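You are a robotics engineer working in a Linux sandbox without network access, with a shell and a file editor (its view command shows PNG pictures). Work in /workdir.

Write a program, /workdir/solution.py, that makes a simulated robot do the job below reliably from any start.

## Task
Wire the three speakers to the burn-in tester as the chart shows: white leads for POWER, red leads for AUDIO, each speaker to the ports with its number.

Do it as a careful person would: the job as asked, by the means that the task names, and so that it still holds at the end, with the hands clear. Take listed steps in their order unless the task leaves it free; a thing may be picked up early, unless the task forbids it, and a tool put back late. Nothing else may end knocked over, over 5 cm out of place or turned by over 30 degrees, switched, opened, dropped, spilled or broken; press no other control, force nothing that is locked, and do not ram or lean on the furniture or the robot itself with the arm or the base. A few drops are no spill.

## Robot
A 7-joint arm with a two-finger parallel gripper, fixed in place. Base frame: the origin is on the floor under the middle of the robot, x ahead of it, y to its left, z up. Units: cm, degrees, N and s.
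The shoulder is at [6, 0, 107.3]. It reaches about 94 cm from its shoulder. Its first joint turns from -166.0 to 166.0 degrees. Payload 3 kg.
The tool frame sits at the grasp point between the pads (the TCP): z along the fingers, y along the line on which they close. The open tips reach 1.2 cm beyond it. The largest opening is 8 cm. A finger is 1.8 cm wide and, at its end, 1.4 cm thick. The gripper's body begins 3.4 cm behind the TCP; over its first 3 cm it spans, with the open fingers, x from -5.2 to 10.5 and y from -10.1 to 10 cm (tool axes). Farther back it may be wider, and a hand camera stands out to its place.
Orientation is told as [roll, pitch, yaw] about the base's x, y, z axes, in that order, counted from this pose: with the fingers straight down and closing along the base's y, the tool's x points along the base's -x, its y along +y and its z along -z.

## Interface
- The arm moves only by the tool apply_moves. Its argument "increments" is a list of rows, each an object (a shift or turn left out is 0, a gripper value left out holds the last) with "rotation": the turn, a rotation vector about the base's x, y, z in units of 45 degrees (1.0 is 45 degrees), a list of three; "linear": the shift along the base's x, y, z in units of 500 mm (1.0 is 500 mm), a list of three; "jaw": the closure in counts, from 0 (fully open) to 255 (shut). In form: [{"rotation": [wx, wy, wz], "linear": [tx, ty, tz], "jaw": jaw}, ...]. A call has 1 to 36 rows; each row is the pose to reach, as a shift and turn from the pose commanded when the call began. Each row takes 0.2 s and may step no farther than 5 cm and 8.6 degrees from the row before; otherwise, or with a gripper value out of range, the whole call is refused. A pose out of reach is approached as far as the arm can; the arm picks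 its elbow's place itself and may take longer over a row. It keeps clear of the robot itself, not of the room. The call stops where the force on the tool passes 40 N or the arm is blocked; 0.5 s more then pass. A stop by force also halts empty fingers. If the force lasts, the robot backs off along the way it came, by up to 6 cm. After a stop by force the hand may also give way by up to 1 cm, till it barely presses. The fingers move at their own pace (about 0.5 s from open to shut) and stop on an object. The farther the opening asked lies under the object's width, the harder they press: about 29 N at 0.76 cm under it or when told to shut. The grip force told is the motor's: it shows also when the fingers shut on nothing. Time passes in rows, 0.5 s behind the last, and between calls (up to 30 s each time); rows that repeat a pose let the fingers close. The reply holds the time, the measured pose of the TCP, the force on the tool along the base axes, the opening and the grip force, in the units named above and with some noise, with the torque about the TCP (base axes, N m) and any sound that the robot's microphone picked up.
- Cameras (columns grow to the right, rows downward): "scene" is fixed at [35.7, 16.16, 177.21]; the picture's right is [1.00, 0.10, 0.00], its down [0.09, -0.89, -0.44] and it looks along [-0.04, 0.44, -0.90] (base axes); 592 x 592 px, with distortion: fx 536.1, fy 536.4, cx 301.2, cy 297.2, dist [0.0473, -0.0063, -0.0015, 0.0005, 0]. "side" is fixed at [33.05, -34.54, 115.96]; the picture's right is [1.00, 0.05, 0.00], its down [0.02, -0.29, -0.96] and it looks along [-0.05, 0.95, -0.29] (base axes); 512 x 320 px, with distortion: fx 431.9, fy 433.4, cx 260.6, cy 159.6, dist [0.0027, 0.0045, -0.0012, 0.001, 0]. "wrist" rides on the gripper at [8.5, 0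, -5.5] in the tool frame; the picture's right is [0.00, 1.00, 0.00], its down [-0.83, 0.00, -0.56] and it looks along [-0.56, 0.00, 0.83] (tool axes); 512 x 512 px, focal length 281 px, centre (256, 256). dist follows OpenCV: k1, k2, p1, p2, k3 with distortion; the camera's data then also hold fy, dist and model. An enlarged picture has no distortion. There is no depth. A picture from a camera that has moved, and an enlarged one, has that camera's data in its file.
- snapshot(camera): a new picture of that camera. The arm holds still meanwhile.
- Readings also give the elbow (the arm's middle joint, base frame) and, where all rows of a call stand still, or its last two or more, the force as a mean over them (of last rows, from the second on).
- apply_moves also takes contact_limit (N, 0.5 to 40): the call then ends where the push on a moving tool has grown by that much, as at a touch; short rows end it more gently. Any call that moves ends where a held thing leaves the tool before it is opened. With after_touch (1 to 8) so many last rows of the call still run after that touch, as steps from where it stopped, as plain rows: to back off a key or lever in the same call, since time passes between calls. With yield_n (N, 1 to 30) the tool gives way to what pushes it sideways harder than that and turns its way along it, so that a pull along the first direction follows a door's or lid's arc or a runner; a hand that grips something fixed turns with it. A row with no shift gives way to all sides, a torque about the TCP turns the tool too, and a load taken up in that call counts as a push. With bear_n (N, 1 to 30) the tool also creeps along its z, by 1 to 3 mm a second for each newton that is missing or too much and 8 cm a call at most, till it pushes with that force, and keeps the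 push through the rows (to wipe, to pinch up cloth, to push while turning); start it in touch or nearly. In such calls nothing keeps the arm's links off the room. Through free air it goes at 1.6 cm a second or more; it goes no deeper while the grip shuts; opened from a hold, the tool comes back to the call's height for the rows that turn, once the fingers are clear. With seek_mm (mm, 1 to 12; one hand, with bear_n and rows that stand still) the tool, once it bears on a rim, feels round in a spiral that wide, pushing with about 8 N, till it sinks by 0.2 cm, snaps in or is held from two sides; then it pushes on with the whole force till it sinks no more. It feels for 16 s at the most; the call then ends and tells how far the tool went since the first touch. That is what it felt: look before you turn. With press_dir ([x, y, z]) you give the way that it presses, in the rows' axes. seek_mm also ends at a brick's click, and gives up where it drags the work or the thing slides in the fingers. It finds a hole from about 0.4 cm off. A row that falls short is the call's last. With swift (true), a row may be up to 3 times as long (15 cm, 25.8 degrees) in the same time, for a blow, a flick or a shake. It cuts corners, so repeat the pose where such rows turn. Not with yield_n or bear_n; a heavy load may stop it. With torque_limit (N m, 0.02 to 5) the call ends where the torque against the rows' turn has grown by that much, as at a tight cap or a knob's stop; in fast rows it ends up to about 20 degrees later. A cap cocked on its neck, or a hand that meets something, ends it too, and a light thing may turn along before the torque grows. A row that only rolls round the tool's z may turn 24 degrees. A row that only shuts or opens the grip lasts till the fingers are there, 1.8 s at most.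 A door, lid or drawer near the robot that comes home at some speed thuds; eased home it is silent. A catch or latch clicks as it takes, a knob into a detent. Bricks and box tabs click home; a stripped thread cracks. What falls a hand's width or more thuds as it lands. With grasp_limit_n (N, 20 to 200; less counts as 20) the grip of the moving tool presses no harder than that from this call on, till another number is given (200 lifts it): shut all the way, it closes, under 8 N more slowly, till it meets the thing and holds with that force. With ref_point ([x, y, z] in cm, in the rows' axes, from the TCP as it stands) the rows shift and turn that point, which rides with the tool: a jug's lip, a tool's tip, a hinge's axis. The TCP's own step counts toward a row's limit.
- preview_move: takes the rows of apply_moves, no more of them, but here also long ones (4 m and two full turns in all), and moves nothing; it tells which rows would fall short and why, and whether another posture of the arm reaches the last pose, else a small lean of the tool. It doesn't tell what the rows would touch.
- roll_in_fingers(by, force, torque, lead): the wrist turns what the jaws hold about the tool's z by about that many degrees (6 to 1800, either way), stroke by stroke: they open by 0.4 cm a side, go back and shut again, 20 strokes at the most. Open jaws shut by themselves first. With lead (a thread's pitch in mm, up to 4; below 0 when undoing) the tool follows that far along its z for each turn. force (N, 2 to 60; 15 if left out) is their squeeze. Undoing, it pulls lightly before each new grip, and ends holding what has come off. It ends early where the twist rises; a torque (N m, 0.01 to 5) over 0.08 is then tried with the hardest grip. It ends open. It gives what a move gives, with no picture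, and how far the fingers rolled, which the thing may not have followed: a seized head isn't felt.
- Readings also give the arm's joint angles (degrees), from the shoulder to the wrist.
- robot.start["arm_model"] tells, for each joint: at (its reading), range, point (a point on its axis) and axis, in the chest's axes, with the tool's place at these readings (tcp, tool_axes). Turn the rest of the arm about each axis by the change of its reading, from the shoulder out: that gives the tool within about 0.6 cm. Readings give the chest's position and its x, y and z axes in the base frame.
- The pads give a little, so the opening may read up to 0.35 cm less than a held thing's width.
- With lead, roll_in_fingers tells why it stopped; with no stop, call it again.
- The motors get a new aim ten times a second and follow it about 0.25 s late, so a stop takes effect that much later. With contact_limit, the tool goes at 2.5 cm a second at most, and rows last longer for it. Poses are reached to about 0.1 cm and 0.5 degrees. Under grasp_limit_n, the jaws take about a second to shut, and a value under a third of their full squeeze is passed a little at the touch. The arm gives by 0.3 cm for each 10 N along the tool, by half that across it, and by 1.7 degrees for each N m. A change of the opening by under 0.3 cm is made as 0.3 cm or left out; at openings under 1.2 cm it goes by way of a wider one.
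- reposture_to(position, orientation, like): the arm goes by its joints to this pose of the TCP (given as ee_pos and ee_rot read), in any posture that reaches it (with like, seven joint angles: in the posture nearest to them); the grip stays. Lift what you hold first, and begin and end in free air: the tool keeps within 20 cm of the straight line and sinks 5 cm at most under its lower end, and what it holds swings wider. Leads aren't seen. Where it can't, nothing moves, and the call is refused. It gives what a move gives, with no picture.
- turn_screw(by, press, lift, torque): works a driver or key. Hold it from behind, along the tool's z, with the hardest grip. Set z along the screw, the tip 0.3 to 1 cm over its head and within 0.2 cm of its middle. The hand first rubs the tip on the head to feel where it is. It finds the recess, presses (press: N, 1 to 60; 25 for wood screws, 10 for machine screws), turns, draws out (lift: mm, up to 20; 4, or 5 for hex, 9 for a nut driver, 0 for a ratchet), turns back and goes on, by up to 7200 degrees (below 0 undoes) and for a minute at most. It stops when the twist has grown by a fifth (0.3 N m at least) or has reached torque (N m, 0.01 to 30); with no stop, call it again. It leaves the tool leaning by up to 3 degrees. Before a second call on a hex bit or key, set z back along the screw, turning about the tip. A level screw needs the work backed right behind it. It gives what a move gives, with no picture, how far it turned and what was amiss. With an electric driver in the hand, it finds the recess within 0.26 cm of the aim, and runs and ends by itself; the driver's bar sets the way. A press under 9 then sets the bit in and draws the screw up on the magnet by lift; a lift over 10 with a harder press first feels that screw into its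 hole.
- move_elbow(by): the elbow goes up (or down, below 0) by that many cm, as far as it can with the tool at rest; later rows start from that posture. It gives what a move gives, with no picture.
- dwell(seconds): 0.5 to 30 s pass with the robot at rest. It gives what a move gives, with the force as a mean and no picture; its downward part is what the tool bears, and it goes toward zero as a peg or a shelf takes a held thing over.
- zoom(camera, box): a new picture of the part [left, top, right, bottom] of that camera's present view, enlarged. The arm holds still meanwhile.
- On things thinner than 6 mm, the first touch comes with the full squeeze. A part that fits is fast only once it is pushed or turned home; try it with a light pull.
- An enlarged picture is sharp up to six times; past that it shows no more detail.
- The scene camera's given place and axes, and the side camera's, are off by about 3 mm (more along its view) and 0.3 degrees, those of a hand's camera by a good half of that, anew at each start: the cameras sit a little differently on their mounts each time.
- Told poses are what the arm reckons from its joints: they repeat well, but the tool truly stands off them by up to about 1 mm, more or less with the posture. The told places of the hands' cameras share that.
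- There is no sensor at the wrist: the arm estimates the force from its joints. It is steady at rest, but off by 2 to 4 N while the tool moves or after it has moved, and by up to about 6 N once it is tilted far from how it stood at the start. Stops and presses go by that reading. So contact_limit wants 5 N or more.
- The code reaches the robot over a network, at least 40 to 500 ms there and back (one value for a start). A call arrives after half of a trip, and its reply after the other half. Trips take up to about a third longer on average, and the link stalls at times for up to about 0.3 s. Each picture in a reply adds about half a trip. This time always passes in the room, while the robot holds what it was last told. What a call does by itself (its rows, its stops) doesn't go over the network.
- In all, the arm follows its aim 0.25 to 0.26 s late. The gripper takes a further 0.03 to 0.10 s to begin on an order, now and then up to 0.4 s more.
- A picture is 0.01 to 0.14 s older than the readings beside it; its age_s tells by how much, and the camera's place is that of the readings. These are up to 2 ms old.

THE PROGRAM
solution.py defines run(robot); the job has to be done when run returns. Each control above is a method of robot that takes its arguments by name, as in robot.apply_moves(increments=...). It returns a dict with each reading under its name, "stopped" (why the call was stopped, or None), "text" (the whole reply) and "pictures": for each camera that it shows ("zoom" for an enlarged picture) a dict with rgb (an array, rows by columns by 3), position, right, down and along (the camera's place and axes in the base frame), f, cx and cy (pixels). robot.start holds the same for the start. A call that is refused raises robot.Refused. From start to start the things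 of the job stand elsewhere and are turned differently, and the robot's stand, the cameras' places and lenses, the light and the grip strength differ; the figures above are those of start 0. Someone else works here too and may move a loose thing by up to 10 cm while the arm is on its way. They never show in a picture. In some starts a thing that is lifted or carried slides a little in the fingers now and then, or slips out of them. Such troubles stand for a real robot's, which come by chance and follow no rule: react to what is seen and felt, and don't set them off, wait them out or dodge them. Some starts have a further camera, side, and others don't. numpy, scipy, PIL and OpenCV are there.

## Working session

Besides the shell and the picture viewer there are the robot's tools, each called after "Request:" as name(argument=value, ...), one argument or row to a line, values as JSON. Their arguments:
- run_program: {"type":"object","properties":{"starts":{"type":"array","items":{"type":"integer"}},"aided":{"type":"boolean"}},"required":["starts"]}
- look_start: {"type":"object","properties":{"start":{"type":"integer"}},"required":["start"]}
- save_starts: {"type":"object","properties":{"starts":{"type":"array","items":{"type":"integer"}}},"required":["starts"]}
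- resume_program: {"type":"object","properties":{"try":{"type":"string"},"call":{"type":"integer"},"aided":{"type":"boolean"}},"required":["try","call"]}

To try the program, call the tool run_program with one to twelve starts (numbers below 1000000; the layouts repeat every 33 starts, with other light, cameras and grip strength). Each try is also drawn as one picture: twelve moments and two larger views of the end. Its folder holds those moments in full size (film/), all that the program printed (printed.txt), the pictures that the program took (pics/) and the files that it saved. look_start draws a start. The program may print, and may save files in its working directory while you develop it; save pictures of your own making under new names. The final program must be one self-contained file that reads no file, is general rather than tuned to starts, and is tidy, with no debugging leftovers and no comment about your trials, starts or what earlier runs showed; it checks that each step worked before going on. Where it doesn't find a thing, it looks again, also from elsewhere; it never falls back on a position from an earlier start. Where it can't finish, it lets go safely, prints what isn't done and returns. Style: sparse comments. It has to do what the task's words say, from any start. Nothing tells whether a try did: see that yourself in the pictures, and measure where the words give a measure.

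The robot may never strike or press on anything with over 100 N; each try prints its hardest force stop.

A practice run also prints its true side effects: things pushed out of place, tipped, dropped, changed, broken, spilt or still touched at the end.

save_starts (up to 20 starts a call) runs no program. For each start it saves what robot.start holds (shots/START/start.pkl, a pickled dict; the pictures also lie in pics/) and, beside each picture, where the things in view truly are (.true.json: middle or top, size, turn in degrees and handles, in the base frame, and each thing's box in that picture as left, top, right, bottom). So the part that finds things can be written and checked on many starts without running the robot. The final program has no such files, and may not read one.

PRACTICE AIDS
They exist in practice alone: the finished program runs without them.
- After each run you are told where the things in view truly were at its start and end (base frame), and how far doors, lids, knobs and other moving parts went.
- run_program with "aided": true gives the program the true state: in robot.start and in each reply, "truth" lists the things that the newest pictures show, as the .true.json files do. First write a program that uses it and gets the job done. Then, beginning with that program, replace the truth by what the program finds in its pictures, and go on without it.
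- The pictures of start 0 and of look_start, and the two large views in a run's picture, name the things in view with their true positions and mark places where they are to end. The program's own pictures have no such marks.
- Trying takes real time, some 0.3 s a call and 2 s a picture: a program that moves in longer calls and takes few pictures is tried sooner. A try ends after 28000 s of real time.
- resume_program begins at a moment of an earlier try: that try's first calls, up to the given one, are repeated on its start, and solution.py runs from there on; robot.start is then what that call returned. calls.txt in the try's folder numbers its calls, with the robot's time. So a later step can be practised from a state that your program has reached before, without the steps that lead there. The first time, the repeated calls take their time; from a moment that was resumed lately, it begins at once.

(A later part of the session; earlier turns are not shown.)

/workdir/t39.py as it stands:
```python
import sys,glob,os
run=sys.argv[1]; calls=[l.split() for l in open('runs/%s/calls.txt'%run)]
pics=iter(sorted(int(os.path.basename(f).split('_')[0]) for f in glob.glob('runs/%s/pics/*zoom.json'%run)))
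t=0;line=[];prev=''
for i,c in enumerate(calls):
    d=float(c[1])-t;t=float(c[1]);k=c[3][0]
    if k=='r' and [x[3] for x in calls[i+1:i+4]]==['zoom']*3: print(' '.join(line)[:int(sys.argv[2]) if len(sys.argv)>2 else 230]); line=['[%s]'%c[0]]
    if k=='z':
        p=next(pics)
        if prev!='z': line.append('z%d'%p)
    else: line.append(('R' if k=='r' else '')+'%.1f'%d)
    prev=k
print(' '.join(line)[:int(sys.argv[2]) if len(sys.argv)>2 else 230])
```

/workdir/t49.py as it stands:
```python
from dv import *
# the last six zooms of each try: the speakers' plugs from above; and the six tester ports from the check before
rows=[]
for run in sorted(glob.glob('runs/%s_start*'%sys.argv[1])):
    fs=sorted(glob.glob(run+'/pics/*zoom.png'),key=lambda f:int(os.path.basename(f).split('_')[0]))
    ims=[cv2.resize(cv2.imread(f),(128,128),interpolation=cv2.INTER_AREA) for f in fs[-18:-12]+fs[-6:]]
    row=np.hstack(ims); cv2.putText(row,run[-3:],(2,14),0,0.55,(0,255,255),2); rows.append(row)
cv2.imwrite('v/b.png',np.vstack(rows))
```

Request:
run_program(
  starts=[336,337,338,339,340,341,342,343,344,345,346,347],
)

```text
start 336: the program ran to its end; ended at 1306 s after 641 calls; force stops 2, the hardest at 83 N; side effects: power lead b is still touched; picture: runs/068_start336/film.png
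truly, at the start (base frame, cm): white power lead middle [41.6, 23.3, 74.2]; wide white plug middle [41.6, 38.4, 74.4], turned 0.0 degrees; slim white plug middle [41.7, 8.2, 74.4], turned -180.0 degrees; red audio lead middle [49.0, -19.1, 74.2]; red plug middle [46.1, -3.9, 74.5], turned 11.0 degrees; red plug middle [51.8, -34.2, 74.5], turned -169.0 degrees; white power lead middle [55.4, 18.2, 74.4]; wide white plug middle [46.0, 29.8, 74.5], turned 47.0 degrees; slim white plug middle [62.0, 4.8, 74.4], turned -160.0 degrees; red audio lead middle [58.5, -4.4, 74.4]; red plug middle [62.7, 10.2, 74.6], turned -26.0 degrees; red plug middle [57.8, -19.7, 74.5], turned -176.0 degrees; white power lead middle [55.0, 26.9, 74.2]; wide white plug middle [58.0, 41.8, 74.4], turned -11.0 degrees; slim white plug middle [52.4, 12.2, 74.4], turned 171.0 degrees; red audio lead middle [53.1, -11.4, 74.2]
truly, at the end (base frame, cm): white power lead middle [50.0, 26.9, 74.9]; wide white plug middle [63.1, 22.1, 77.0], turned -90.0 degrees; slim white plug middle [41.2, 38.2, 74.4], turned 22.0 degrees; red audio lead middle [50.5, -4.4, 75.0]; red plug middle [63.4, 0.5, 77.0], turned -90.0 degrees; red plug middle [45.2, -17.0, 74.5], turned -177.0 degrees; white power lead middle [51.8, 3.4, 83.9]; wide white plug middle [53.1, 13.3, 74.9], turned -175.0 degrees; slim white plug middle [51.2, -5.3, 92.7], turned -17.0 degrees; red audio lead middle [49.9, 0.9, 74.9]; red plug middle [42.1, -10.8, 74.5], turned 169.0 degrees; red plug middle [63.4, 5.1, 77.0], turned -90.0 degrees; white power lead middle [50.2, 22.4, 74.9]; wide white plug middle [63.1, 17.5, 77.0], turned -90.0 degrees; slim white plug middle [41.9, 34.0, 74.4], turned 21.0 degrees; red audio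 lead middle [48.5, -1.3, 76.6]
Stopped: the rows must be a list of 1 to 36 entries
Not done: the POWER lead 3 is not in the tester; the POWER lead 1 is not in the speaker; the POWER lead 2 is not in the speaker; the POWER lead 3 is not in the speaker; the AUDIO lead 1 is not in the speaker; the AUDIO lead 2 is not in the speaker; the AUDIO lead 3 is not in the speaker.

start 337: the program ran to its end; ended at 794 s after 479 calls; force stops 0; side effects: none; picture: runs/068_start337/film.png
truly, at the start (base frame, cm): white power lead middle [64.8, 28.3, 74.5]; wide white plug middle [56.3, 39.4, 74.4], turned 56.0 degrees; slim white plug middle [65.5, 14.1, 74.4], turned 170.0 degrees; red audio lead middle [53.4, 5.7, 74.2]; red plug middle [53.2, 21.1, 74.5], turned 1.0 degrees; red plug middle [53.5, -9.7, 74.5], turned -179.0 degrees; white power lead middle [68.8, 41.5, 74.4]; wide white plug middle [66.5, 56.4, 74.4], turned 8.0 degrees; slim white plug middle [70.5, 26.6, 74.4], turned -177.0 degrees; red audio lead middle [59.5, 13.2, 74.2]; red plug middle [59.1, 28.6, 74.5], turned 1.0 degrees; red plug middle [59.7, -2.2, 74.5], turned -179.0 degrees; white power lead middle [68.9, 43.3, 74.2]; wide white plug middle [72.2, 58.1, 74.4], turned -11.0 degrees; slim white plug middle [65.6, 28.6, 74.4], turned 171.0 degrees; red audio lead middle [62.0, 1.7, 74.2]
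truly, at the end (base frame, cm): white power lead middle [65.0, 37.2, 79.2]; wide white plug middle [73.1, 37.1, 77.0], turned -90.0 degrees; slim white plug middle [73.0, 37.2, 83.8], turned -90.0 degrees; red audio lead middle [67.3, 29.0, 79.1]; red plug middle [73.4, 20.1, 77.0], turned -90.0 degrees; red plug middle [73.4, 33.3, 83.8], turned -90.0 degrees; white power lead middle [65.4, 27.9, 79.2]; wide white plug middle [73.1, 32.5, 77.0], turned -89.0 degrees; slim white plug middle [73.0, 26.0, 83.9], turned -90.0 degrees; red audio lead middle [65.6, 20.7, 79.7]; red plug middle [73.4, 15.5, 77.0], turned -90.0 degrees; red plug middle [73.4, 22.1, 83.8], turned -90.0 degrees; white power lead middle [66.3, 20.4, 78.5]; wide white plug middle [73.1, 27.9, 77.0], turned -90.0 degrees; slim white plug middle [73.0, 14.8, 83.9], turned -90.0 degrees; red audio lead middle [64.9, 10.8, 79.7]
All six leads are plugged in at both ends.

start 338: the program ran to its end; ended at 740 s after 513 calls; force stops 0; side effects: none; picture: runs/068_start338/film.png
truly, at the start (base frame, cm): white power lead middle [37.8, 46.6, 74.2]; wide white plug middle [38.7, 61.8, 74.4], turned -3.0 degrees; slim white plug middle [36.9, 31.6, 74.4], turned 177.0 degrees; red audio lead middle [40.7, 2.7, 74.2]; red plug middle [39.4, 18.0, 74.5], turned 5.0 degrees; red plug middle [41.9, -12.7, 74.5], turned -175.0 degrees; white power lead middle [42.6, 49.2, 74.2]; wide white plug middle [42.5, 64.3, 74.4], turned 0.0 degrees; slim white plug middle [42.6, 34.2, 74.4], turned -180.0 degrees; red audio lead middle [52.9, 21.6, 74.2]; red plug middle [55.9, 36.7, 74.5], turned -12.0 degrees; red plug middle [49.9, 6.5, 74.5], turned 169.0 degrees; white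 power lead middle [51.7, 44.2, 74.2]; wide white plug middle [50.1, 59.2, 74.4], turned 8.0 degrees; slim white plug middle [52.1, 29.2, 74.4], turned -180.0 degrees; red audio lead middle [48.8, 10.1, 74.2]
truly, at the end (base frame, cm): white power lead middle [51.9, 24.6, 78.7]; wide white plug middle [58.1, 32.9, 76.9], turned -89.0 degrees; slim white plug middle [58.0, 19.7, 83.9], turned -90.0 degrees; red audio lead middle [50.5, 25.5, 79.9]; red plug middle [58.4, 20.5, 77.0], turned -90.0 degrees; red plug middle [58.4, 27.1, 83.8], turned -90.0 degrees; white power lead middle [50.4, 33.2, 78.9]; wide white plug middle [58.1, 37.5, 76.9], turned -89.0 degrees; slim white plug middle [58.0, 30.9, 83.8], turned -90.0 degrees; red audio lead middle [50.0, 15.3, 79.6]; red plug middle [58.4, 15.9, 83.8], turned -90.0 degrees; red plug middle [58.4, 15.9, 77.0], turned -90.0 degrees; white power lead middle [50.0, 42.3, 79.3]; wide white plug middle [58.1, 42.1, 77.0], turned -90.0 degrees; slim white plug middle [58.0, 42.2, 83.8], turned -90.0 degrees; red audio lead middle [51.8, 33.3, 78.4]
All six leads are plugged in at both ends.

start 339: the program ran to its end; ended at 866 s after 571 calls; force stops 0; side effects: none; picture: runs/068_start339/film.png
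truly, at the start (base frame, cm): white power lead middle [8.9, 58.6, 74.2]; wide white plug middle [-0.9, 70.1, 74.4], turned 40.0 degrees; slim white plug middle [18.5, 47.1, 74.4], turned -140.0 degrees; red audio lead middle [42.8, 35.1, 74.3]; red plug middle [29.2, 42.2, 74.5], turned 64.0 degrees; red plug middle [55.9, 26.9, 74.5], turned -124.0 degrees; white power lead middle [6.7, 66.4, 74.2]; wide white plug middle [-3.3, 77.8, 74.4], turned 41.0 degrees; slim white plug middle [16.6, 55.1, 74.4], turned -139.0 degrees; red audio lead middle [38.0, 55.4, 74.2]; red plug middle [27.1, 66.4, 74.5], turned 45.0 degrees; red plug middle [48.8, 44.4, 74.5], turned -135.0 degrees; white power lead middle [20.7, 70.0, 74.2]; wide white plug middle [11.9, 82.3, 74.4], turned 35.0 degrees; slim white plug middle [29.4, 57.7, 74.4], turned -145.0 degrees; red audio lead middle [37.2, 40.5, 74.8]
truly, at the end (base frame, cm): white power lead middle [24.4, 62.4, 78.5]; wide white plug middle [25.2, 71.1, 77.0], turned -44.0 degrees; slim white plug middle [29.8, 66.4, 83.8], turned -46.0 degrees; red audio lead middle [24.0, 63.1, 78.1]; red plug middle [34.1, 62.6, 77.0], turned -45.0 degrees; red plug middle [24.8, 71.9, 83.8], turned -46.0 degrees; white power lead middle [28.0, 58.2, 79.0]; wide white plug middle [28.4, 67.9, 77.0], turned -45.0 degrees; slim white plug middle [37.7, 58.5, 83.8], turned -46.0 degrees; red audio lead middle [35.0, 49.8, 79.3]; red plug middle [40.7, 56.1, 83.8], turned -45.0 degrees; red plug middle [40.6, 56.0, 77.0], turned -45.0 degrees; white power lead middle [16.0, 69.0, 78.9]; wide white plug middle [21.9, 74.4, 77.0], turned -44.0 degrees; slim white plug middle [21.9, 74.3, 83.8], turned -46.0 degrees; red audio lead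 middle [28.3, 57.6, 80.0]
All six leads are plugged in at both ends.

start 340: the program ran to its end; ended at 762 s after 540 calls; force stops 0; side effects: none; picture: runs/068_start340/film.png
truly, at the start (base frame, cm): white power lead middle [50.7, -7.6, 74.2]; wide white plug middle [61.1, 3.3, 74.4], turned -44.0 degrees; slim white plug middle [40.3, -18.5, 74.4], turned 136.0 degrees; red audio lead middle [29.6, -37.5, 74.3]; red plug middle [39.0, -25.4, 74.5], turned -36.0 degrees; red plug middle [18.0, -47.4, 74.5], turned 121.0 degrees; white power lead middle [56.2, -26.0, 74.2]; wide white plug middle [65.4, -14.0, 74.4], turned -37.0 degrees; slim white plug middle [47.0, -37.9, 74.4], turned 143.0 degrees; red audio lead middle [42.0, -37.6, 74.2]; red plug middle [52.1, -26.0, 74.5], turned -41.0 degrees; red plug middle [31.9, -49.2, 74.5], turned 139.0 degrees; white power lead middle [69.0, -22.5, 74.2]; wide white plug middle [82.3, -15.2, 74.4], turned -61.0 degrees; slim white plug middle [56.0, -30.0, 74.4], turned 120.0 degrees; red audio lead middle [33.6, -33.6, 74.4]
truly, at the end (base frame, cm): white power lead middle [47.0, -33.6, 78.8]; wide white plug middle [57.3, -32.0, 76.9], turned -135.0 degrees; slim white plug middle [47.9, -41.2, 83.8], turned -135.0 degrees; red audio lead middle [53.1, -27.2, 78.5]; red plug middle [52.0, -37.7, 77.0], turned -135.0 degrees; red plug middle [61.3, -28.3, 83.8], turned -135.0 degrees; white power lead middle [51.9, -26.6, 79.1]; wide white plug middle [60.5, -28.7, 77.0], turned -134.0 degrees; slim white plug middle [55.8, -33.3, 83.8], turned -135.0 degrees; red audio lead middle [39.1, -38.6, 79.8]; red plug middle [45.5, -44.2, 83.8], turned -135.0 degrees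; red plug middle [45.5, -44.2, 77.0], turned -135.0 degrees; white power lead middle [58.1, -19.7, 79.2]; wide white plug middle [63.8, -25.5, 77.0], turned -134.0 degrees; slim white plug middle [63.7, -25.4, 83.8], turned -135.0 degrees; red audio lead middle [46.9, -31.7, 79.7]
All six leads are plugged in at both ends.

start 341: the program ran to its end; ended at 791 s after 517 calls; force stops 0; side effects: none; picture: runs/068_start341/film.png
truly, at the start (base frame, cm): white power lead middle [37.2, 45.0, 74.2]; wide white plug middle [38.4, 60.1, 74.4], turned -5.0 degrees; slim white plug middle [36.0, 30.0, 74.4], turned 175.0 degrees; red audio lead middle [51.3, 18.0, 74.2]; red plug middle [51.6, 33.4, 74.5], turned -1.0 degrees; red plug middle [50.9, 2.6, 74.5], turned 179.0 degrees; white power lead middle [42.3, 44.2, 74.2]; wide white plug middle [42.1, 59.3, 74.4], turned 1.0 degrees; slim white plug middle [42.4, 29.1, 74.4], turned -179.0 degrees; red audio lead middle [43.6, 6.2, 74.2]; red plug middle [43.4, 21.6, 74.5], turned 1.0 degrees; red plug middle [43.9, -9.2, 74.5], turned -179.0 degrees; white power lead middle [54.6, 29.5, 74.2]; wide white plug middle [56.4, 44.6, 74.4], turned -6.0 degrees; slim white plug middle [52.9, 14.6, 74.4], turned 173.0 degrees; red audio lead middle [55.6, 15.3, 74.2]
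truly, at the end (base frame, cm): white power lead middle [52.1, 19.5, 78.5]; wide white plug middle [58.1, 27.9, 77.0], turned -90.0 degrees; slim white plug middle [58.0, 14.7, 83.8], turned -90.0 degrees; red audio lead middle [52.1, 28.7, 77.9]; red plug middle [58.4, 33.3, 83.8], turned -91.0 degrees; red plug middle [58.4, 20.1, 77.0], turned -89.0 degrees; white power lead middle [50.4, 27.9, 79.2]; wide white plug middle [58.1, 32.5, 77.0], turned -90.0 degrees; slim white plug middle [58.0, 25.9, 83.8], turned -90.0 degrees; red audio lead middle [49.9, 10.7, 79.7]; red plug middle [58.4, 10.9, 77.0], turned -90.0 degrees; red plug middle [58.4, 10.9, 83.8], turned -90.0 degrees; white power lead middle [50.1, 37.2, 79.0]; wide white plug middle [58.1, 37.1, 77.0], turned -90.0 degrees; slim white plug middle [58.0, 37.1, 83.8], turned -90.0 degrees; red audio lead middle [50.6, 20.5, 79.0]
All six leads are plugged in at both ends.

start 342: the program ran to its end; ended at 829 s after 480 calls; force stops 1, the hardest at 40 N; side effects: none; picture: runs/068_start342/film.png
truly, at the start (base frame, cm): white power lead middle [6.4, 46.0, 74.2]; wide white plug middle [-3.4, 57.5, 74.4], turned 40.0 degrees; slim white plug middle [16.1, 34.5, 74.4], turned -140.0 degrees; red audio lead middle [30.9, 24.3, 74.2]; red plug middle [19.8, 35.0, 74.5], turned 46.0 degrees; red plug middle [42.0, 13.7, 74.5], turned -134.0 degrees; white power lead middle [15.8, 56.9, 74.2]; wide white plug middle [4.0, 66.4, 74.4], turned 47.0 degrees; slim white plug middle [28.5, 49.1, 74.4], turned -117.0 degrees; red audio lead middle [33.2, 41.3, 74.2]; red plug middle [19.9, 49.0, 74.5], turned 58.0 degrees; red plug middle [46.4, 33.4, 74.5], turned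 -121.0 degrees; white power lead middle [5.6, 55.0, 74.2]; wide white plug middle [-5.7, 65.1, 74.4], turned 48.0 degrees; slim white plug middle [16.7, 45.0, 74.4], turned -132.0 degrees; red audio lead middle [34.4, 31.6, 74.2]
truly, at the end (base frame, cm): white power lead middle [23.4, 48.1, 79.5]; wide white plug middle [25.2, 57.0, 77.0], turned -44.0 degrees; slim white plug middle [29.8, 52.3, 83.8], turned -46.0 degrees; red audio lead middle [28.3, 43.2, 79.8]; red plug middle [37.4, 45.2, 77.0], turned -45.0 degrees; red plug middle [32.7, 49.9, 83.8], turned -45.0 degrees; white power lead middle [30.1, 43.6, 78.6]; wide white plug middle [28.4, 53.8, 77.0], turned -45.0 degrees; slim white plug middle [37.7, 44.4, 83.8], turned -45.0 degrees; red audio lead middle [35.4, 35.5, 79.1]; red plug middle [40.7, 41.9, 83.8], turned -45.0 degrees; red plug middle [40.6, 41.9, 77.0], turned -45.0 degrees; white power lead middle [16.2, 54.5, 79.3]; wide white plug middle [22.0, 60.3, 77.0], turned -44.0 degrees; slim white plug middle [21.8, 60.2, 83.8], turned -45.0 degrees; red audio lead middle [23.7, 49.0, 78.3]
All six leads are plugged in at both ends.

start 343: the program ran to its end; ended at 843 s after 497 calls; force stops 1, the hardest at 40 N; side effects: none; picture: runs/068_start343/film.png
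truly, at the start (base frame, cm): white power lead middle [1.9, 48.6, 74.2]; wide white plug middle [-8.9, 59.1, 74.4], turned 46.0 degrees; slim white plug middle [12.7, 38.0, 74.4], turned -134.0 degrees; red audio lead middle [39.3, 29.2, 74.3]; red plug middle [30.5, 41.8, 74.5], turned 28.0 degrees; red plug middle [49.0, 17.3, 74.5], turned -144.0 degrees; white power lead middle [4.0, 55.5, 74.2]; wide white plug middle [-6.8, 66.1, 74.4], turned 45.0 degrees; slim white plug middle [14.6, 44.8, 74.4], turned -135.0 degrees; red audio lead middle [25.0, 32.1, 74.2]; red plug middle [13.4, 42.2, 74.5], turned 49.0 degrees; red plug middle [36.6, 22.0, 74.5], turned -131.0 degrees; white power lead middle [11.7, 63.7, 74.2]; wide white plug middle [4.7, 77.1, 74.4], turned 27.0 degrees; slim white plug middle [18.5, 50.3, 74.4], turned -153.0 degrees; red audio lead middle [32.2, 41.0, 74.6]
truly, at the end (base frame, cm): white power lead middle [19.8, 51.7, 79.5]; wide white plug middle [21.7, 60.6, 77.0], turned -45.0 degrees; slim white plug middle [26.2, 55.8, 83.8], turned -46.0 degrees; red audio lead middle [31.7, 39.2, 79.3]; red plug middle [37.1, 45.5, 83.8], turned 135.0 degrees; red plug middle [37.1, 45.5, 77.0], turned 135.0 degrees; white power lead middle [26.6, 47.0, 78.7]; wide white plug middle [24.9, 57.3, 77.0], turned -45.0 degrees; slim white plug middle [34.1, 47.9, 83.9], turned -45.0 degrees; red audio lead middle [24.7, 46.7, 79.8]; red plug middle [33.9, 48.7, 77.0], turned -45.0 degrees; red plug middle [29.2, 53.4, 83.8], turned -45.0 degrees; white power lead middle [12.6, 58.2, 79.2]; wide white plug middle [18.4, 63.8, 77.0], turned -45.0 degrees; slim white plug middle [18.3, 63.7, 83.8], turned -45.0 degrees; red audio lead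 middle [20.3, 53.1, 78.3]
All six leads are plugged in at both ends.

start 344: the program ran to its end; ended at 906 s after 553 calls; force stops 0; side effects: none; picture: runs/068_start344/film.png
truly, at the start (base frame, cm): white power lead middle [65.0, 35.8, 74.2]; wide white plug middle [62.7, 50.8, 74.4], turned 9.0 degrees; slim white plug middle [66.9, 20.9, 74.4], turned -173.0 degrees; red audio lead middle [53.2, 6.3, 74.2]; red plug middle [54.1, 21.7, 74.5], turned -3.0 degrees; red plug middle [52.3, -9.0, 74.5], turned 177.0 degrees; white power lead middle [50.9, 33.9, 74.2]; wide white plug middle [50.8, 49.1, 74.4], turned 0.0 degrees; slim white plug middle [50.9, 18.9, 74.4], turned -180.0 degrees; red audio lead middle [58.6, 1.9, 74.2]; red plug middle [58.1, 17.3, 74.5], turned 2.0 degrees; red plug middle [59.1, -13.5, 74.5], turned -178.0 degrees; white power lead middle [65.8, 42.3, 74.2]; wide white plug middle [62.6, 57.1, 74.4], turned 13.0 degrees; slim white plug middle [68.8, 27.6, 74.4], turned -168.0 degrees; red audio lead middle [60.6, 11.9, 74.2]
truly, at the end (base frame, cm): white power lead middle [66.8, 19.7, 78.6]; wide white plug middle [73.1, 27.9, 77.0], turned -89.0 degrees; slim white plug middle [73.0, 14.7, 83.8], turned -90.0 degrees; red audio lead middle [65.6, 20.6, 80.0]; red plug middle [73.4, 15.5, 77.0], turned -90.0 degrees; red plug middle [73.4, 22.1, 83.8], turned -90.0 degrees; white power lead middle [65.4, 30.8, 79.1]; wide white plug middle [73.1, 32.5, 77.0], turned -90.0 degrees; slim white plug middle [73.0, 25.9, 83.8], turned -90.0 degrees; red audio lead middle [66.4, 27.7, 78.5]; red plug middle [73.4, 20.1, 77.0], turned -90.0 degrees; red plug middle [73.4, 33.3, 83.8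], turned -90.0 degrees; white power lead middle [65.4, 35.5, 79.0]; wide white plug middle [73.1, 37.1, 77.0], turned -90.0 degrees; slim white plug middle [73.0, 37.2, 83.9], turned -90.0 degrees; red audio lead middle [64.9, 10.7, 79.6]
All six leads are plugged in at both ends.

start 345: the program ran to its end; ended at 949 s after 551 calls; force stops 2, the hardest at 40 N; side effects: none; picture: runs/068_start345/film.png
truly, at the start (base frame, cm): white power lead middle [2.0, 57.7, 74.2]; wide white plug middle [-9.7, 67.3, 74.4], turned 51.0 degrees; slim white plug middle [13.6, 48.1, 74.4], turned -129.0 degrees; red audio lead middle [30.8, 47.3, 74.2]; red plug middle [19.9, 58.2, 74.5], turned 45.0 degrees; red plug middle [41.6, 36.4, 74.5], turned -135.0 degrees; white power lead middle [6.5, 60.0, 74.2]; wide white plug middle [-3.9, 71.0, 74.4], turned 44.0 degrees; slim white plug middle [16.9, 49.1, 74.4], turned -136.0 degrees; red audio lead middle [34.8, 31.2, 74.2]; red plug middle [25.3, 43.3, 74.5], turned 38.0 degrees; red plug middle [44.3, 19.1, 74.5], turned -142.0 degrees; white power lead middle [10.4, 65.8, 74.2]; wide white plug middle [1.0, 77.6, 74.4], turned 38.0 degrees; slim white plug middle [19.7, 54.0, 74.4], turned -142.0 degrees; red audio lead middle [38.3, 51.3, 74.2]
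truly, at the end (base frame, cm): white power lead middle [23.0, 55.7, 78.3]; wide white plug middle [25.2, 64.1, 77.0], turned -44.0 degrees; slim white plug middle [29.8, 59.4, 83.8], turned -46.0 degrees; red audio lead middle [28.0, 51.4, 79.3]; red plug middle [32.7, 56.9, 83.8], turned -46.0 degrees; red plug middle [37.4, 52.3, 77.0], turned -45.0 degrees; white power lead middle [16.2, 61.7, 79.2]; wide white plug middle [21.9, 67.3, 77.0], turned -45.0 degrees; slim white plug middle [21.8, 67.3, 83.8], turned -45.0 degrees; red audio lead middle [24.9, 54.5, 79.8]; red plug middle [34.1, 55.5, 77.0], turned -45.0 degrees; red plug middle [24.8, 64.8, 83.8], turned -45.0 degrees; white power lead middle [30.1, 50.6, 78.7]; wide white plug middle [28.4, 60.8, 77.0], turned -45.0 degrees; slim white plug middle [37.7, 51.4, 83.8], turned -45.0 degrees; red audio lead middle [34.5, 43.8, 79.1]
All six leads are plugged in at both ends.

start 346: the program ran to its end; ended at 791 s after 486 calls; force stops 0; side effects: none; picture: runs/068_start346/film.png
truly, at the start (base frame, cm): white power lead middle [4.4, 61.5, 74.2]; wide white plug middle [-5.8, 72.7, 74.4], turned 42.0 degrees; slim white plug middle [14.4, 50.3, 74.4], turned -138.0 degrees; red audio lead middle [35.2, 35.3, 74.2]; red plug middle [23.7, 45.4, 74.5], turned 49.0 degrees; red plug middle [46.8, 25.1, 74.5], turned -131.0 degrees; white power lead middle [7.5, 66.1, 74.2]; wide white plug middle [-3.2, 76.8, 74.4], turned 45.0 degrees; slim white plug middle [18.1, 55.4, 74.4], turned -135.0 degrees; red audio lead middle [33.4, 56.6, 74.2]; red plug middle [23.0, 67.9, 74.5], turned 43.0 degrees; red plug middle [43.8, 45.2, 74.5], turned -138.0 degrees;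 white power lead middle [21.0, 65.3, 74.4]; wide white plug middle [7.1, 71.3, 74.4], turned 66.0 degrees; slim white plug middle [34.7, 59.2, 74.5], turned -115.0 degrees; red audio lead middle [39.1, 45.8, 74.2]
truly, at the end (base frame, cm): white power lead middle [23.4, 62.3, 79.4]; wide white plug middle [25.2, 71.2, 77.0], turned -44.0 degrees; slim white plug middle [29.8, 66.4, 83.8], turned -45.0 degrees; red audio lead middle [28.3, 57.1, 79.4]; red plug middle [32.7, 64.0, 83.8], turned -45.0 degrees; red plug middle [37.4, 59.3, 77.0], turned -46.0 degrees; white power lead middle [29.8, 57.6, 78.6]; wide white plug middle [28.4, 67.9, 77.0], turned -45.0 degrees; slim white plug middle [37.7, 58.5, 83.8], turned -45.0 degrees; red audio lead middle [35.2, 49.7, 79.3]; red plug middle [40.6, 56.1, 83.8], turned -45.0 degrees; red plug middle [40.7, 56.1, 77.0], turned -45.0 degrees; white power lead middle [16.1, 68.8, 79.2]; wide white plug middle [21.9, 74.4, 77.0], turned -45.0 degrees; slim white plug middle [21.8, 74.3, 83.8], turned -45.0 degrees; red audio lead middle [23.6, 63.3, 78.3]
All six leads are plugged in at both ends.

start 347: the program ran to its end; ended at 1004 s after 587 calls; force stops 0; side effects: none; picture: runs/068_start347/film.png
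truly, at the start (base frame, cm): white power lead middle [10.6, 56.4, 74.2]; wide white plug middle [0.4, 67.6, 74.4], turned 42.0 degrees; slim white plug middle [20.7, 45.2, 74.4], turned -138.0 degrees; red audio lead middle [36.3, 34.2, 74.2]; red plug middle [25.7, 45.3, 74.5], turned 43.0 degrees; red plug middle [46.9, 22.9, 74.5], turned -137.0 degrees; white power lead middle [16.3, 48.0, 74.2]; wide white plug middle [5.6, 58.7, 74.4], turned 45.0 degrees; slim white plug middle [26.9, 37.4, 74.4], turned -135.0 degrees; red audio lead middle [43.0, 50.0, 74.3]; red plug middle [33.2, 61.6, 74.5], turned 51.0 degrees; red plug middle [52.1, 37.8, 74.5], turned -136.0 degrees; white power lead middle [27.3, 60.6, 74.2]; wide white plug middle [17.2, 71.8, 74.4], turned 42.0 degrees; slim white plug middle [37.5, 49.5, 74.4], turned -137.0 degrees; red audio lead middle [46.0, 46.9, 74.4]
truly, at the end (base frame, cm): white power lead middle [30.1, 55.4, 79.1]; wide white plug middle [32.3, 64.1, 77.0], turned -44.0 degrees; slim white plug middle [36.8, 59.4, 83.8], turned -45.0 degrees; red audio lead middle [35.3, 50.3, 79.3]; red plug middle [39.8, 56.9, 83.8], turned -45.0 degrees; red plug middle [44.5, 52.3, 77.0], turned -45.0 degrees; white power lead middle [37.5, 50.8, 78.6]; wide white plug middle [35.5, 60.9, 77.0], turned -45.0 degrees; slim white plug middle [44.8, 51.4, 83.8], turned -44.0 degrees; red audio lead middle [34.4, 54.8, 80.0]; red plug middle [31.9, 64.8, 83.8], turned -45.0 degrees; red plug middle [41.2, 55.5, 77.0], turned -45.0 degrees; white power lead middle [23.2, 61.7, 79.2]; wide white plug middle [29.0, 67.4, 77.0], turned -45.0 degrees; slim white plug middle [28.9, 67.3, 83.9], turned -45.0 degrees; red audio lead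 middle [40.3, 47.8, 80.6]
All six leads are plugged in at both ends.
```

```bash
cd /workdir && python3 t49.py 068; python3 t39.py 068_start336 330; tail -30 runs/068_start336/calls.txt; ls runs/068_start336/film | head -30
```

```text
R1.1 0.4 R3.1 1.9 z6 1.8 z9 2.2 z12 1.9 z14 1.9 z16 2.1
[16] R2.2 z20 R5.8 1.9 z28 4.9 3.3 1.3 1.5 6.6 z37 1.8 z39 1.6 1.3 1.4 1.3 1.3 1.4 1.2 1.4 1.2 1.4 1.3 1.3 1.3 1.2 1.3 1.3 1.2 1.4 1.3 1.3 1.3 2.5
[54] R2.8 z69 R5.0 1.9 z78 5.1 3.3 1.3 1.6 7.0 z87 1.9 z89 1.7 1.2 1.3 1.3 1.3 1.4 1.3 1.3 1.3 1.3 1.3 1.3 1.2 1.3 1.4 1.2 1.4 1.3 1.2 1.3 1.4 3.3
[93] R2.9 z118 R4.4 1.8 z127 4.9 3.8 1.3 1.4 5.7 z134 1.9 z137 1.7 1.3 1.3 1.2 1.3 1.2 1.4 1.3 1.3 1.3 1.3 1.4 1.3 1.4 1.2 1.3 1.4 2.8
[129] R3.1 z159 R4.3 2.0 z169 4.8 3.5 1.3 1.5 29.2 z177 2.0 z179 1.6 1.3 1.2 1.3 1.3 1.2 1.3 1.3 1.3 1.4 1.2 1.3 1.3 1.3 1.3 1.3 1.2 1.4 1.3 1.3 1.2 1.3 1.4 1.6 1.3 1.2 1.3 1.3 1.3 1.3 1.3 1.3 1.3 1.3 1.3 1.3 1.4 1.3 1.5 3.5
[188] R3.3 z224 R5.1 1.9 z232 5.0 3.6 1.3 1.6 28.6 z240 1.9 z242 1.7 1.3 1.3 1.3 1.3 1.3 1.3 1.3 1.3 1.3 1.3 1.3 1.3 1.3 1.3 1.3 1.4 2.5
[223] R2.6 z263 R5.0 1.9 5.3 3.3 1.4 1.4 10.5 1.1 2.1 1.5 1.6 1.9
[240] R2.7 z282 R5.2 1.8 5.3 3.4 1.4 1.5 8.5 1.2 2.0 1.3 1.7 2.0
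[257] R2.7 z301 R4.5 2.1 5.3 3.3 1.3 1.4 5.1 1.0 2.4 1.5 1.7 1.9
[274] R2.7 z319 R6.4 1.8 5.3 3.4 1.2 1.5 7.0 1.1 2.1 1.4 1.7 2.0
[290] R2.1 z336 R7.0 2.0 6.1 3.4 1.3 1.5 1.5 1.6 1.9
[303] R2.1 z350 R8.9 1.9 5.3 3.7 1.3 1.5 7.3 1.5 2.3 1.4 1.3 1.1
[319] R4.8 z368 R4.7 1.9 5.3 3.5 1.3 1.5 9.2 1.0 2.1 1.4 1.7 1.9
[336] R3.0 z386 R3.8 2.0 z393 1.7 1.3 1.9
[348] R3.2 z398 R4.2 1.9 z406 1.7 1.3 1.9
[360] R2.8 z411 R5.3 1.8 5.3 3.4 1.3 1.6 1.6 1.6 1.8
[375] R2.1 z427 R3.4 1.8 5.3 3.5 1.3 1.5 2.0 1.5 1.3 1.6
[391] R2.1 z443 R3.2 1.9 5.3 3.3 1.3 1.5 6.8 1.0 2.1 1.5 1.7 1.8
[409] R2.2 z462 R4.0 1.8 z469 5.0 3.9 1.3 1.5 1.4 1.7 1.9
[425] R3.0 z479 R4.4 1.8 5.4 3.6 1.2 1.6 5.5 1.1 2.1 1.5 1.7 1.9
[443] R2.4 z498 R7.3 1.8 z503 4.9 3.7 1.2 1.6 1.4 1.7 1.9
[457] R3.0 z512 R6.5 1.9 5.3 3.4 1.2 1.6 7.2 1.4 2.7 1.5 1.2 1.5
[473] R2.2 z529 R4.0 1.9 z534 5.0 3.5 1.2 1.5 1.2 1.4 1.5 1.6 1.9
[489] R2.3 z546 R5.5 1.9 5.3 3.2 1.2 1.7 7.5 1.5 2.6 1.5 1.3 1.5
[505] R2.7 z562 R7.8 1.9 z569 5.0 3.5 1.2 1.5 7.8 1.7 3.1 4.0 3.2 1.5 1.7 1.8
[525] R2.9 z583
[533] R2.8 z591 R6.1 1.9 5.3 3.7 1.3 1.5 1.5 1.6 2.0
[548] R2.5 z607 R5.4 2.0 5.3 3.5 1.2 1.5 7.5 1.6 3.7 1.5 1.2 1.5
[567] R2.4 z627
[572] R3.7 z632 R6.8 2.0 5.2 3.4 1.4 1.5 1.6 1.6 2.0
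[587] R3.6 z647 R5.7 1.9 5.3 3.3 1.3 1.5 6.6 1.5 2.6 1.5 1.3 1.4
[605] R3.1 z666
[610] R4.8 z671 R7.3 2.0 5.3 3.5 1.3 1.9 1.5 1.6 1.9
[625] R2.8 z687 R4.0 1.9 5.2 3.6 1.3 1.5 7.7 1.3 1.0 2.0
610 1240.4 s reposture_to
611 1240.8 s zoom
612 1241.3 s zoom
613 1241.9 s zoom
614 1242.5 s zoom
615 1243.0 s zoom
616 1250.3 s reposture_to
617 1252.3 s apply_moves
618 1257.6 s apply_moves
619 1261.1 s apply_moves
620 1262.4 s apply_moves
621 1264.3 s apply_moves
622 1265.8 s apply_moves
623 1267.4 s apply_moves
624 1269.3 s apply_moves
625 1272.1 s reposture_to
626 1272.5 s zoom
627 1273.0 s zoom
628 1273.5 s zoom
629 1275.3 s zoom
630 1279.3 s reposture_to
631 1281.2 s apply_moves
632 1286.4 s apply_moves
633 1290.0 s apply_moves
634 1291.3 s apply_moves
635 1292.8 s apply_moves
636 1300.5 s apply_moves
637 1301.8 s apply_moves
638 1302.8 s apply_moves
639 1304.8 s apply_moves
00_0s.png
01_37s.png
02_83s.png
03_122s.png
04_192s.png
05_293s.png
06_464s.png
07_640s.png
08_792s.png
09_929s.png
10_1146s.png
11_1306s.png
```

View /workdir/v/b.png

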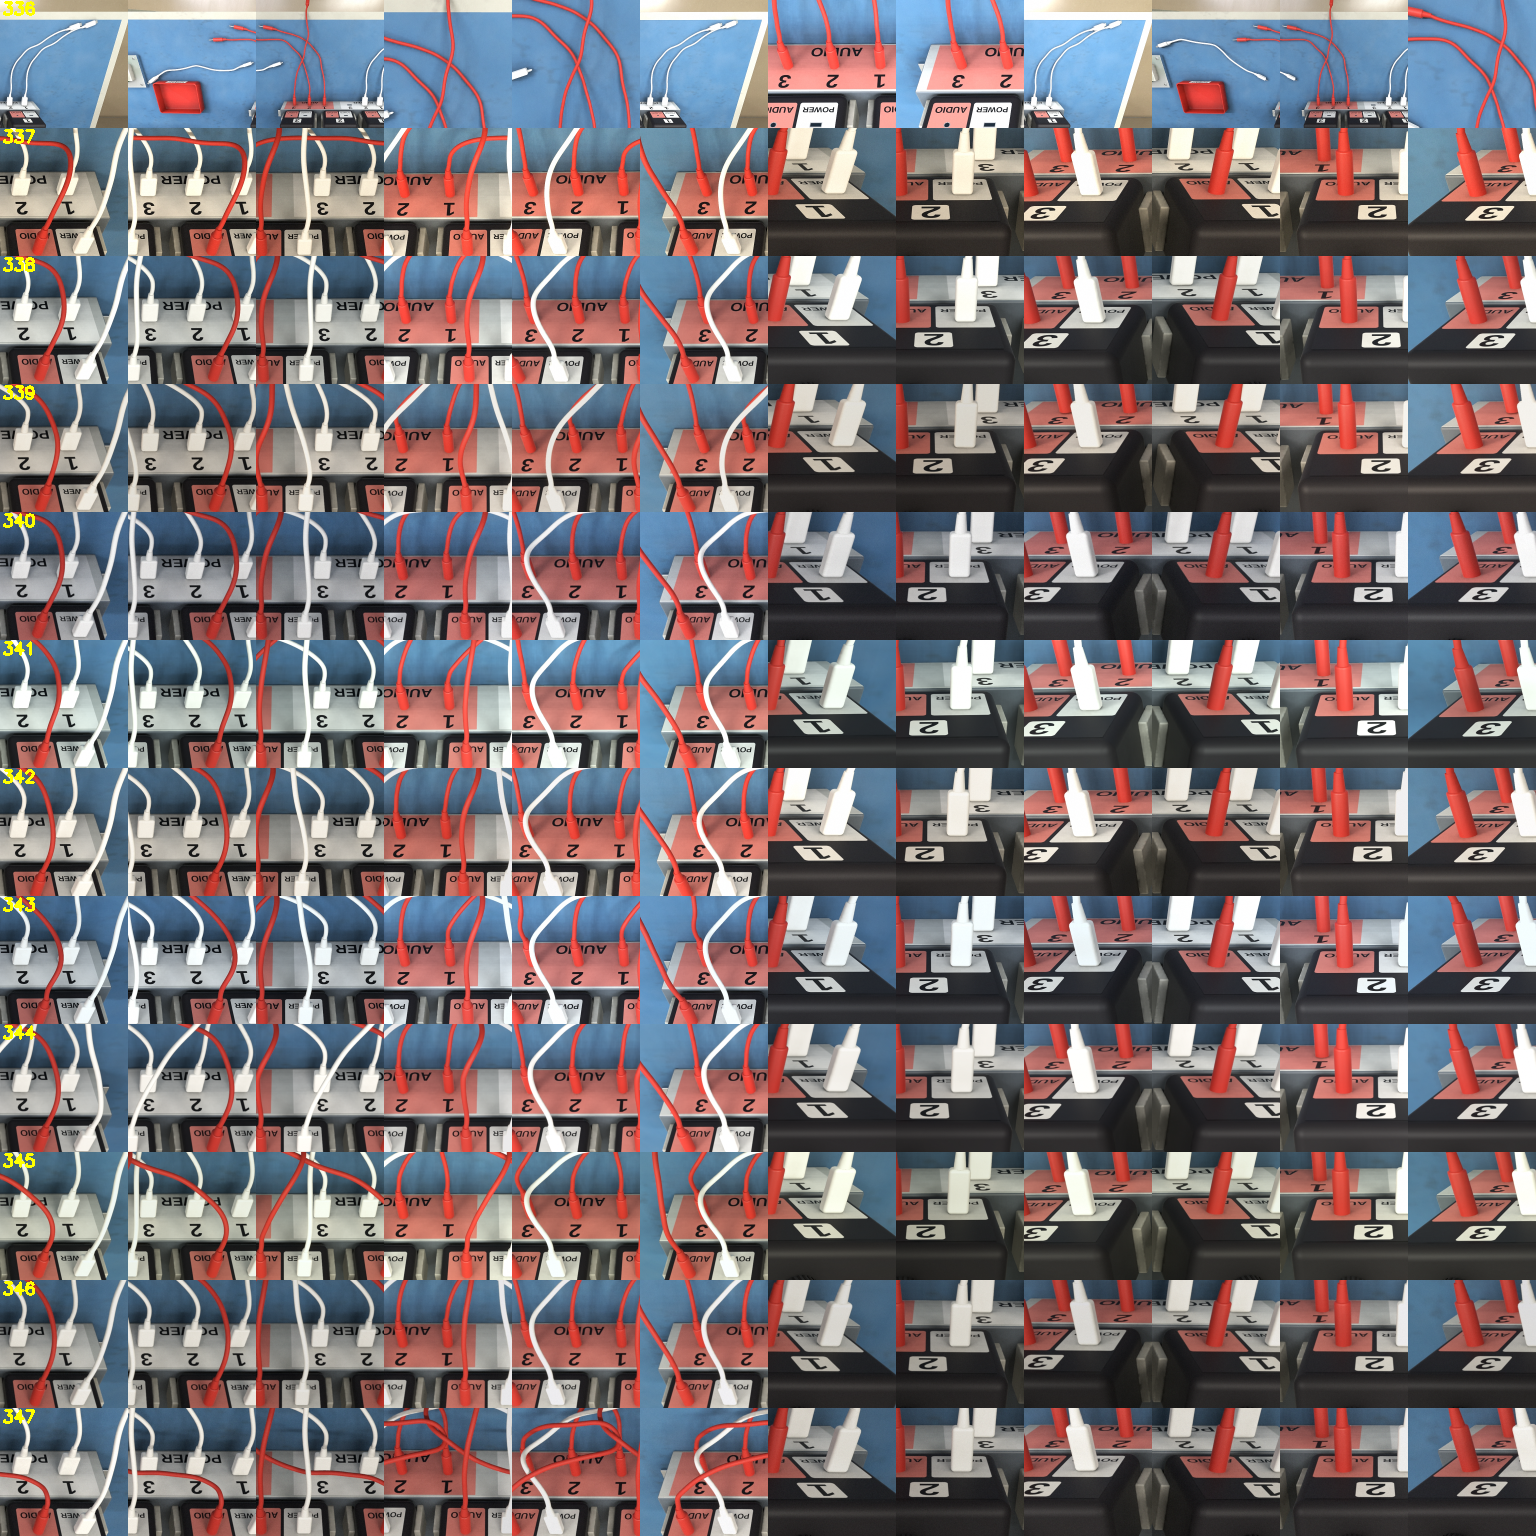

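View /workdir/runs/068_start336/film.png

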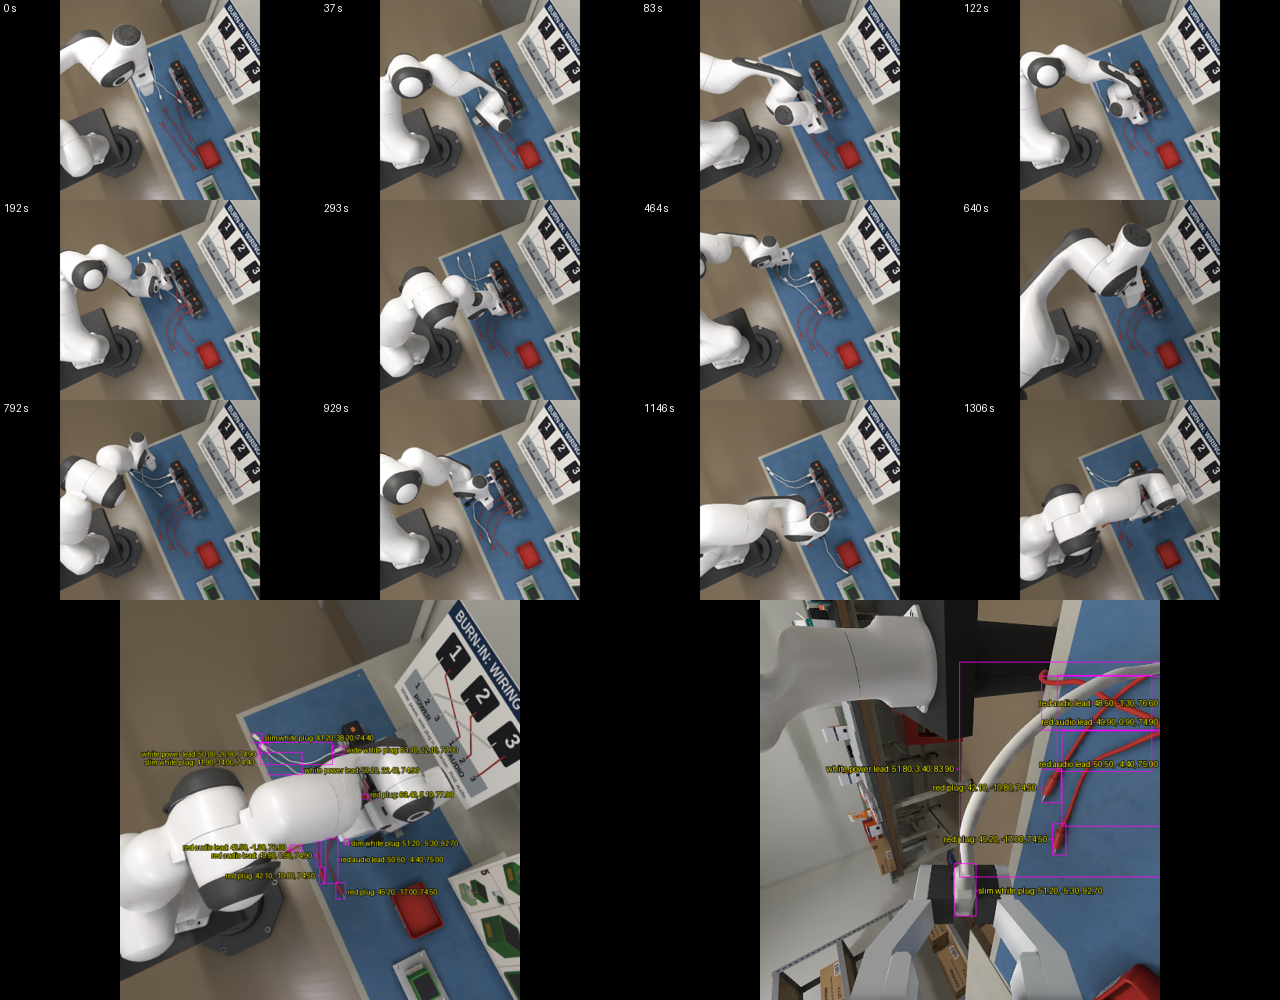

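```bash
cd /workdir && python3 t50.py 068_start336 "0,5,6,7,8,9,10,11,12,13,14,15,16,17,18,19,20,21,22,23,24,25,26,27,28,29,30,31" 4; cat runs/068_start336/printed.txt | head; ls runs/068_start336
```

```text
30 [20, 69, 118, 159, 224, 263, 282, 301, 319, 336, 350, 368, 386, 398, 411, 427, 443, 462, 479, 498, 512, 529, 546, 562, 583, 607, 627, 647, 666, 687]
Stopped: the rows must be a list of 1 to 36 entries
Not done: the POWER lead 3 is not in the tester; the POWER lead 1 is not in the speaker; the POWER lead 2 is not in the speaker; the POWER lead 3 is not in the speaker; the AUDIO lead 1 is not in the speaker; the AUDIO lead 2 is not in the speaker; the AUDIO lead 3 is not in the speaker.
calls.txt
film
film.png
pics
printed.txt
solution.pyTraceback (most recent call last):
  File "/workdir/t50.py", line 23, in <module>
    for g in groups[i][:3]:
             ~~~~~~^^^
IndexError: list index out of range
```

View /workdir/v/a.png

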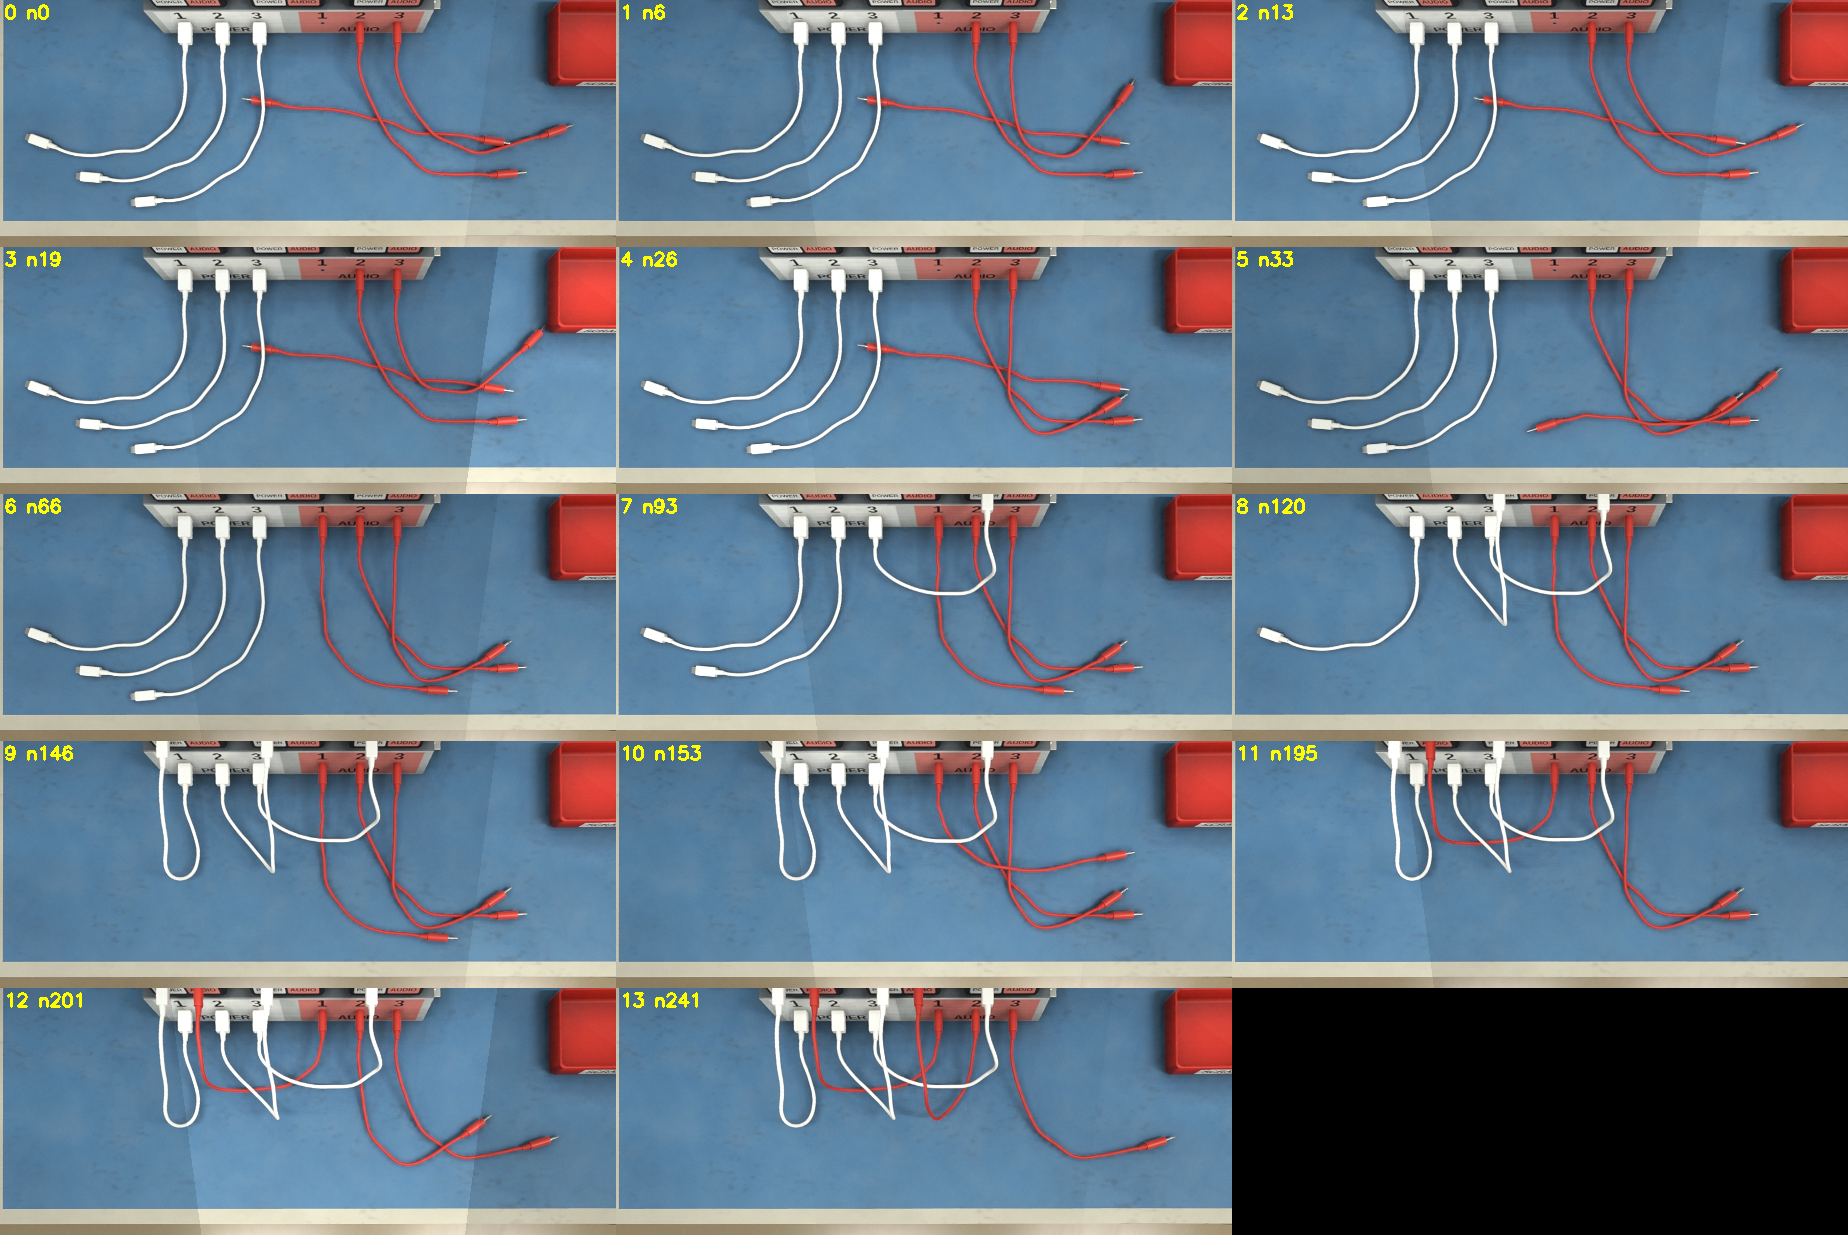

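```bash
cd /workdir && python3 t50.py 068_start336 "0,5,6,7,8,9,11,12,14,16,17,18,19,20,21,22,23,24,26,28,29" 3
```

```text
30 [20, 69, 118, 159, 224, 263, 282, 301, 319, 336, 350, 368, 386, 398, 411, 427, 443, 462, 479, 498, 512, 529, 546, 562, 583, 607, 627, 647, 666, 687]
```

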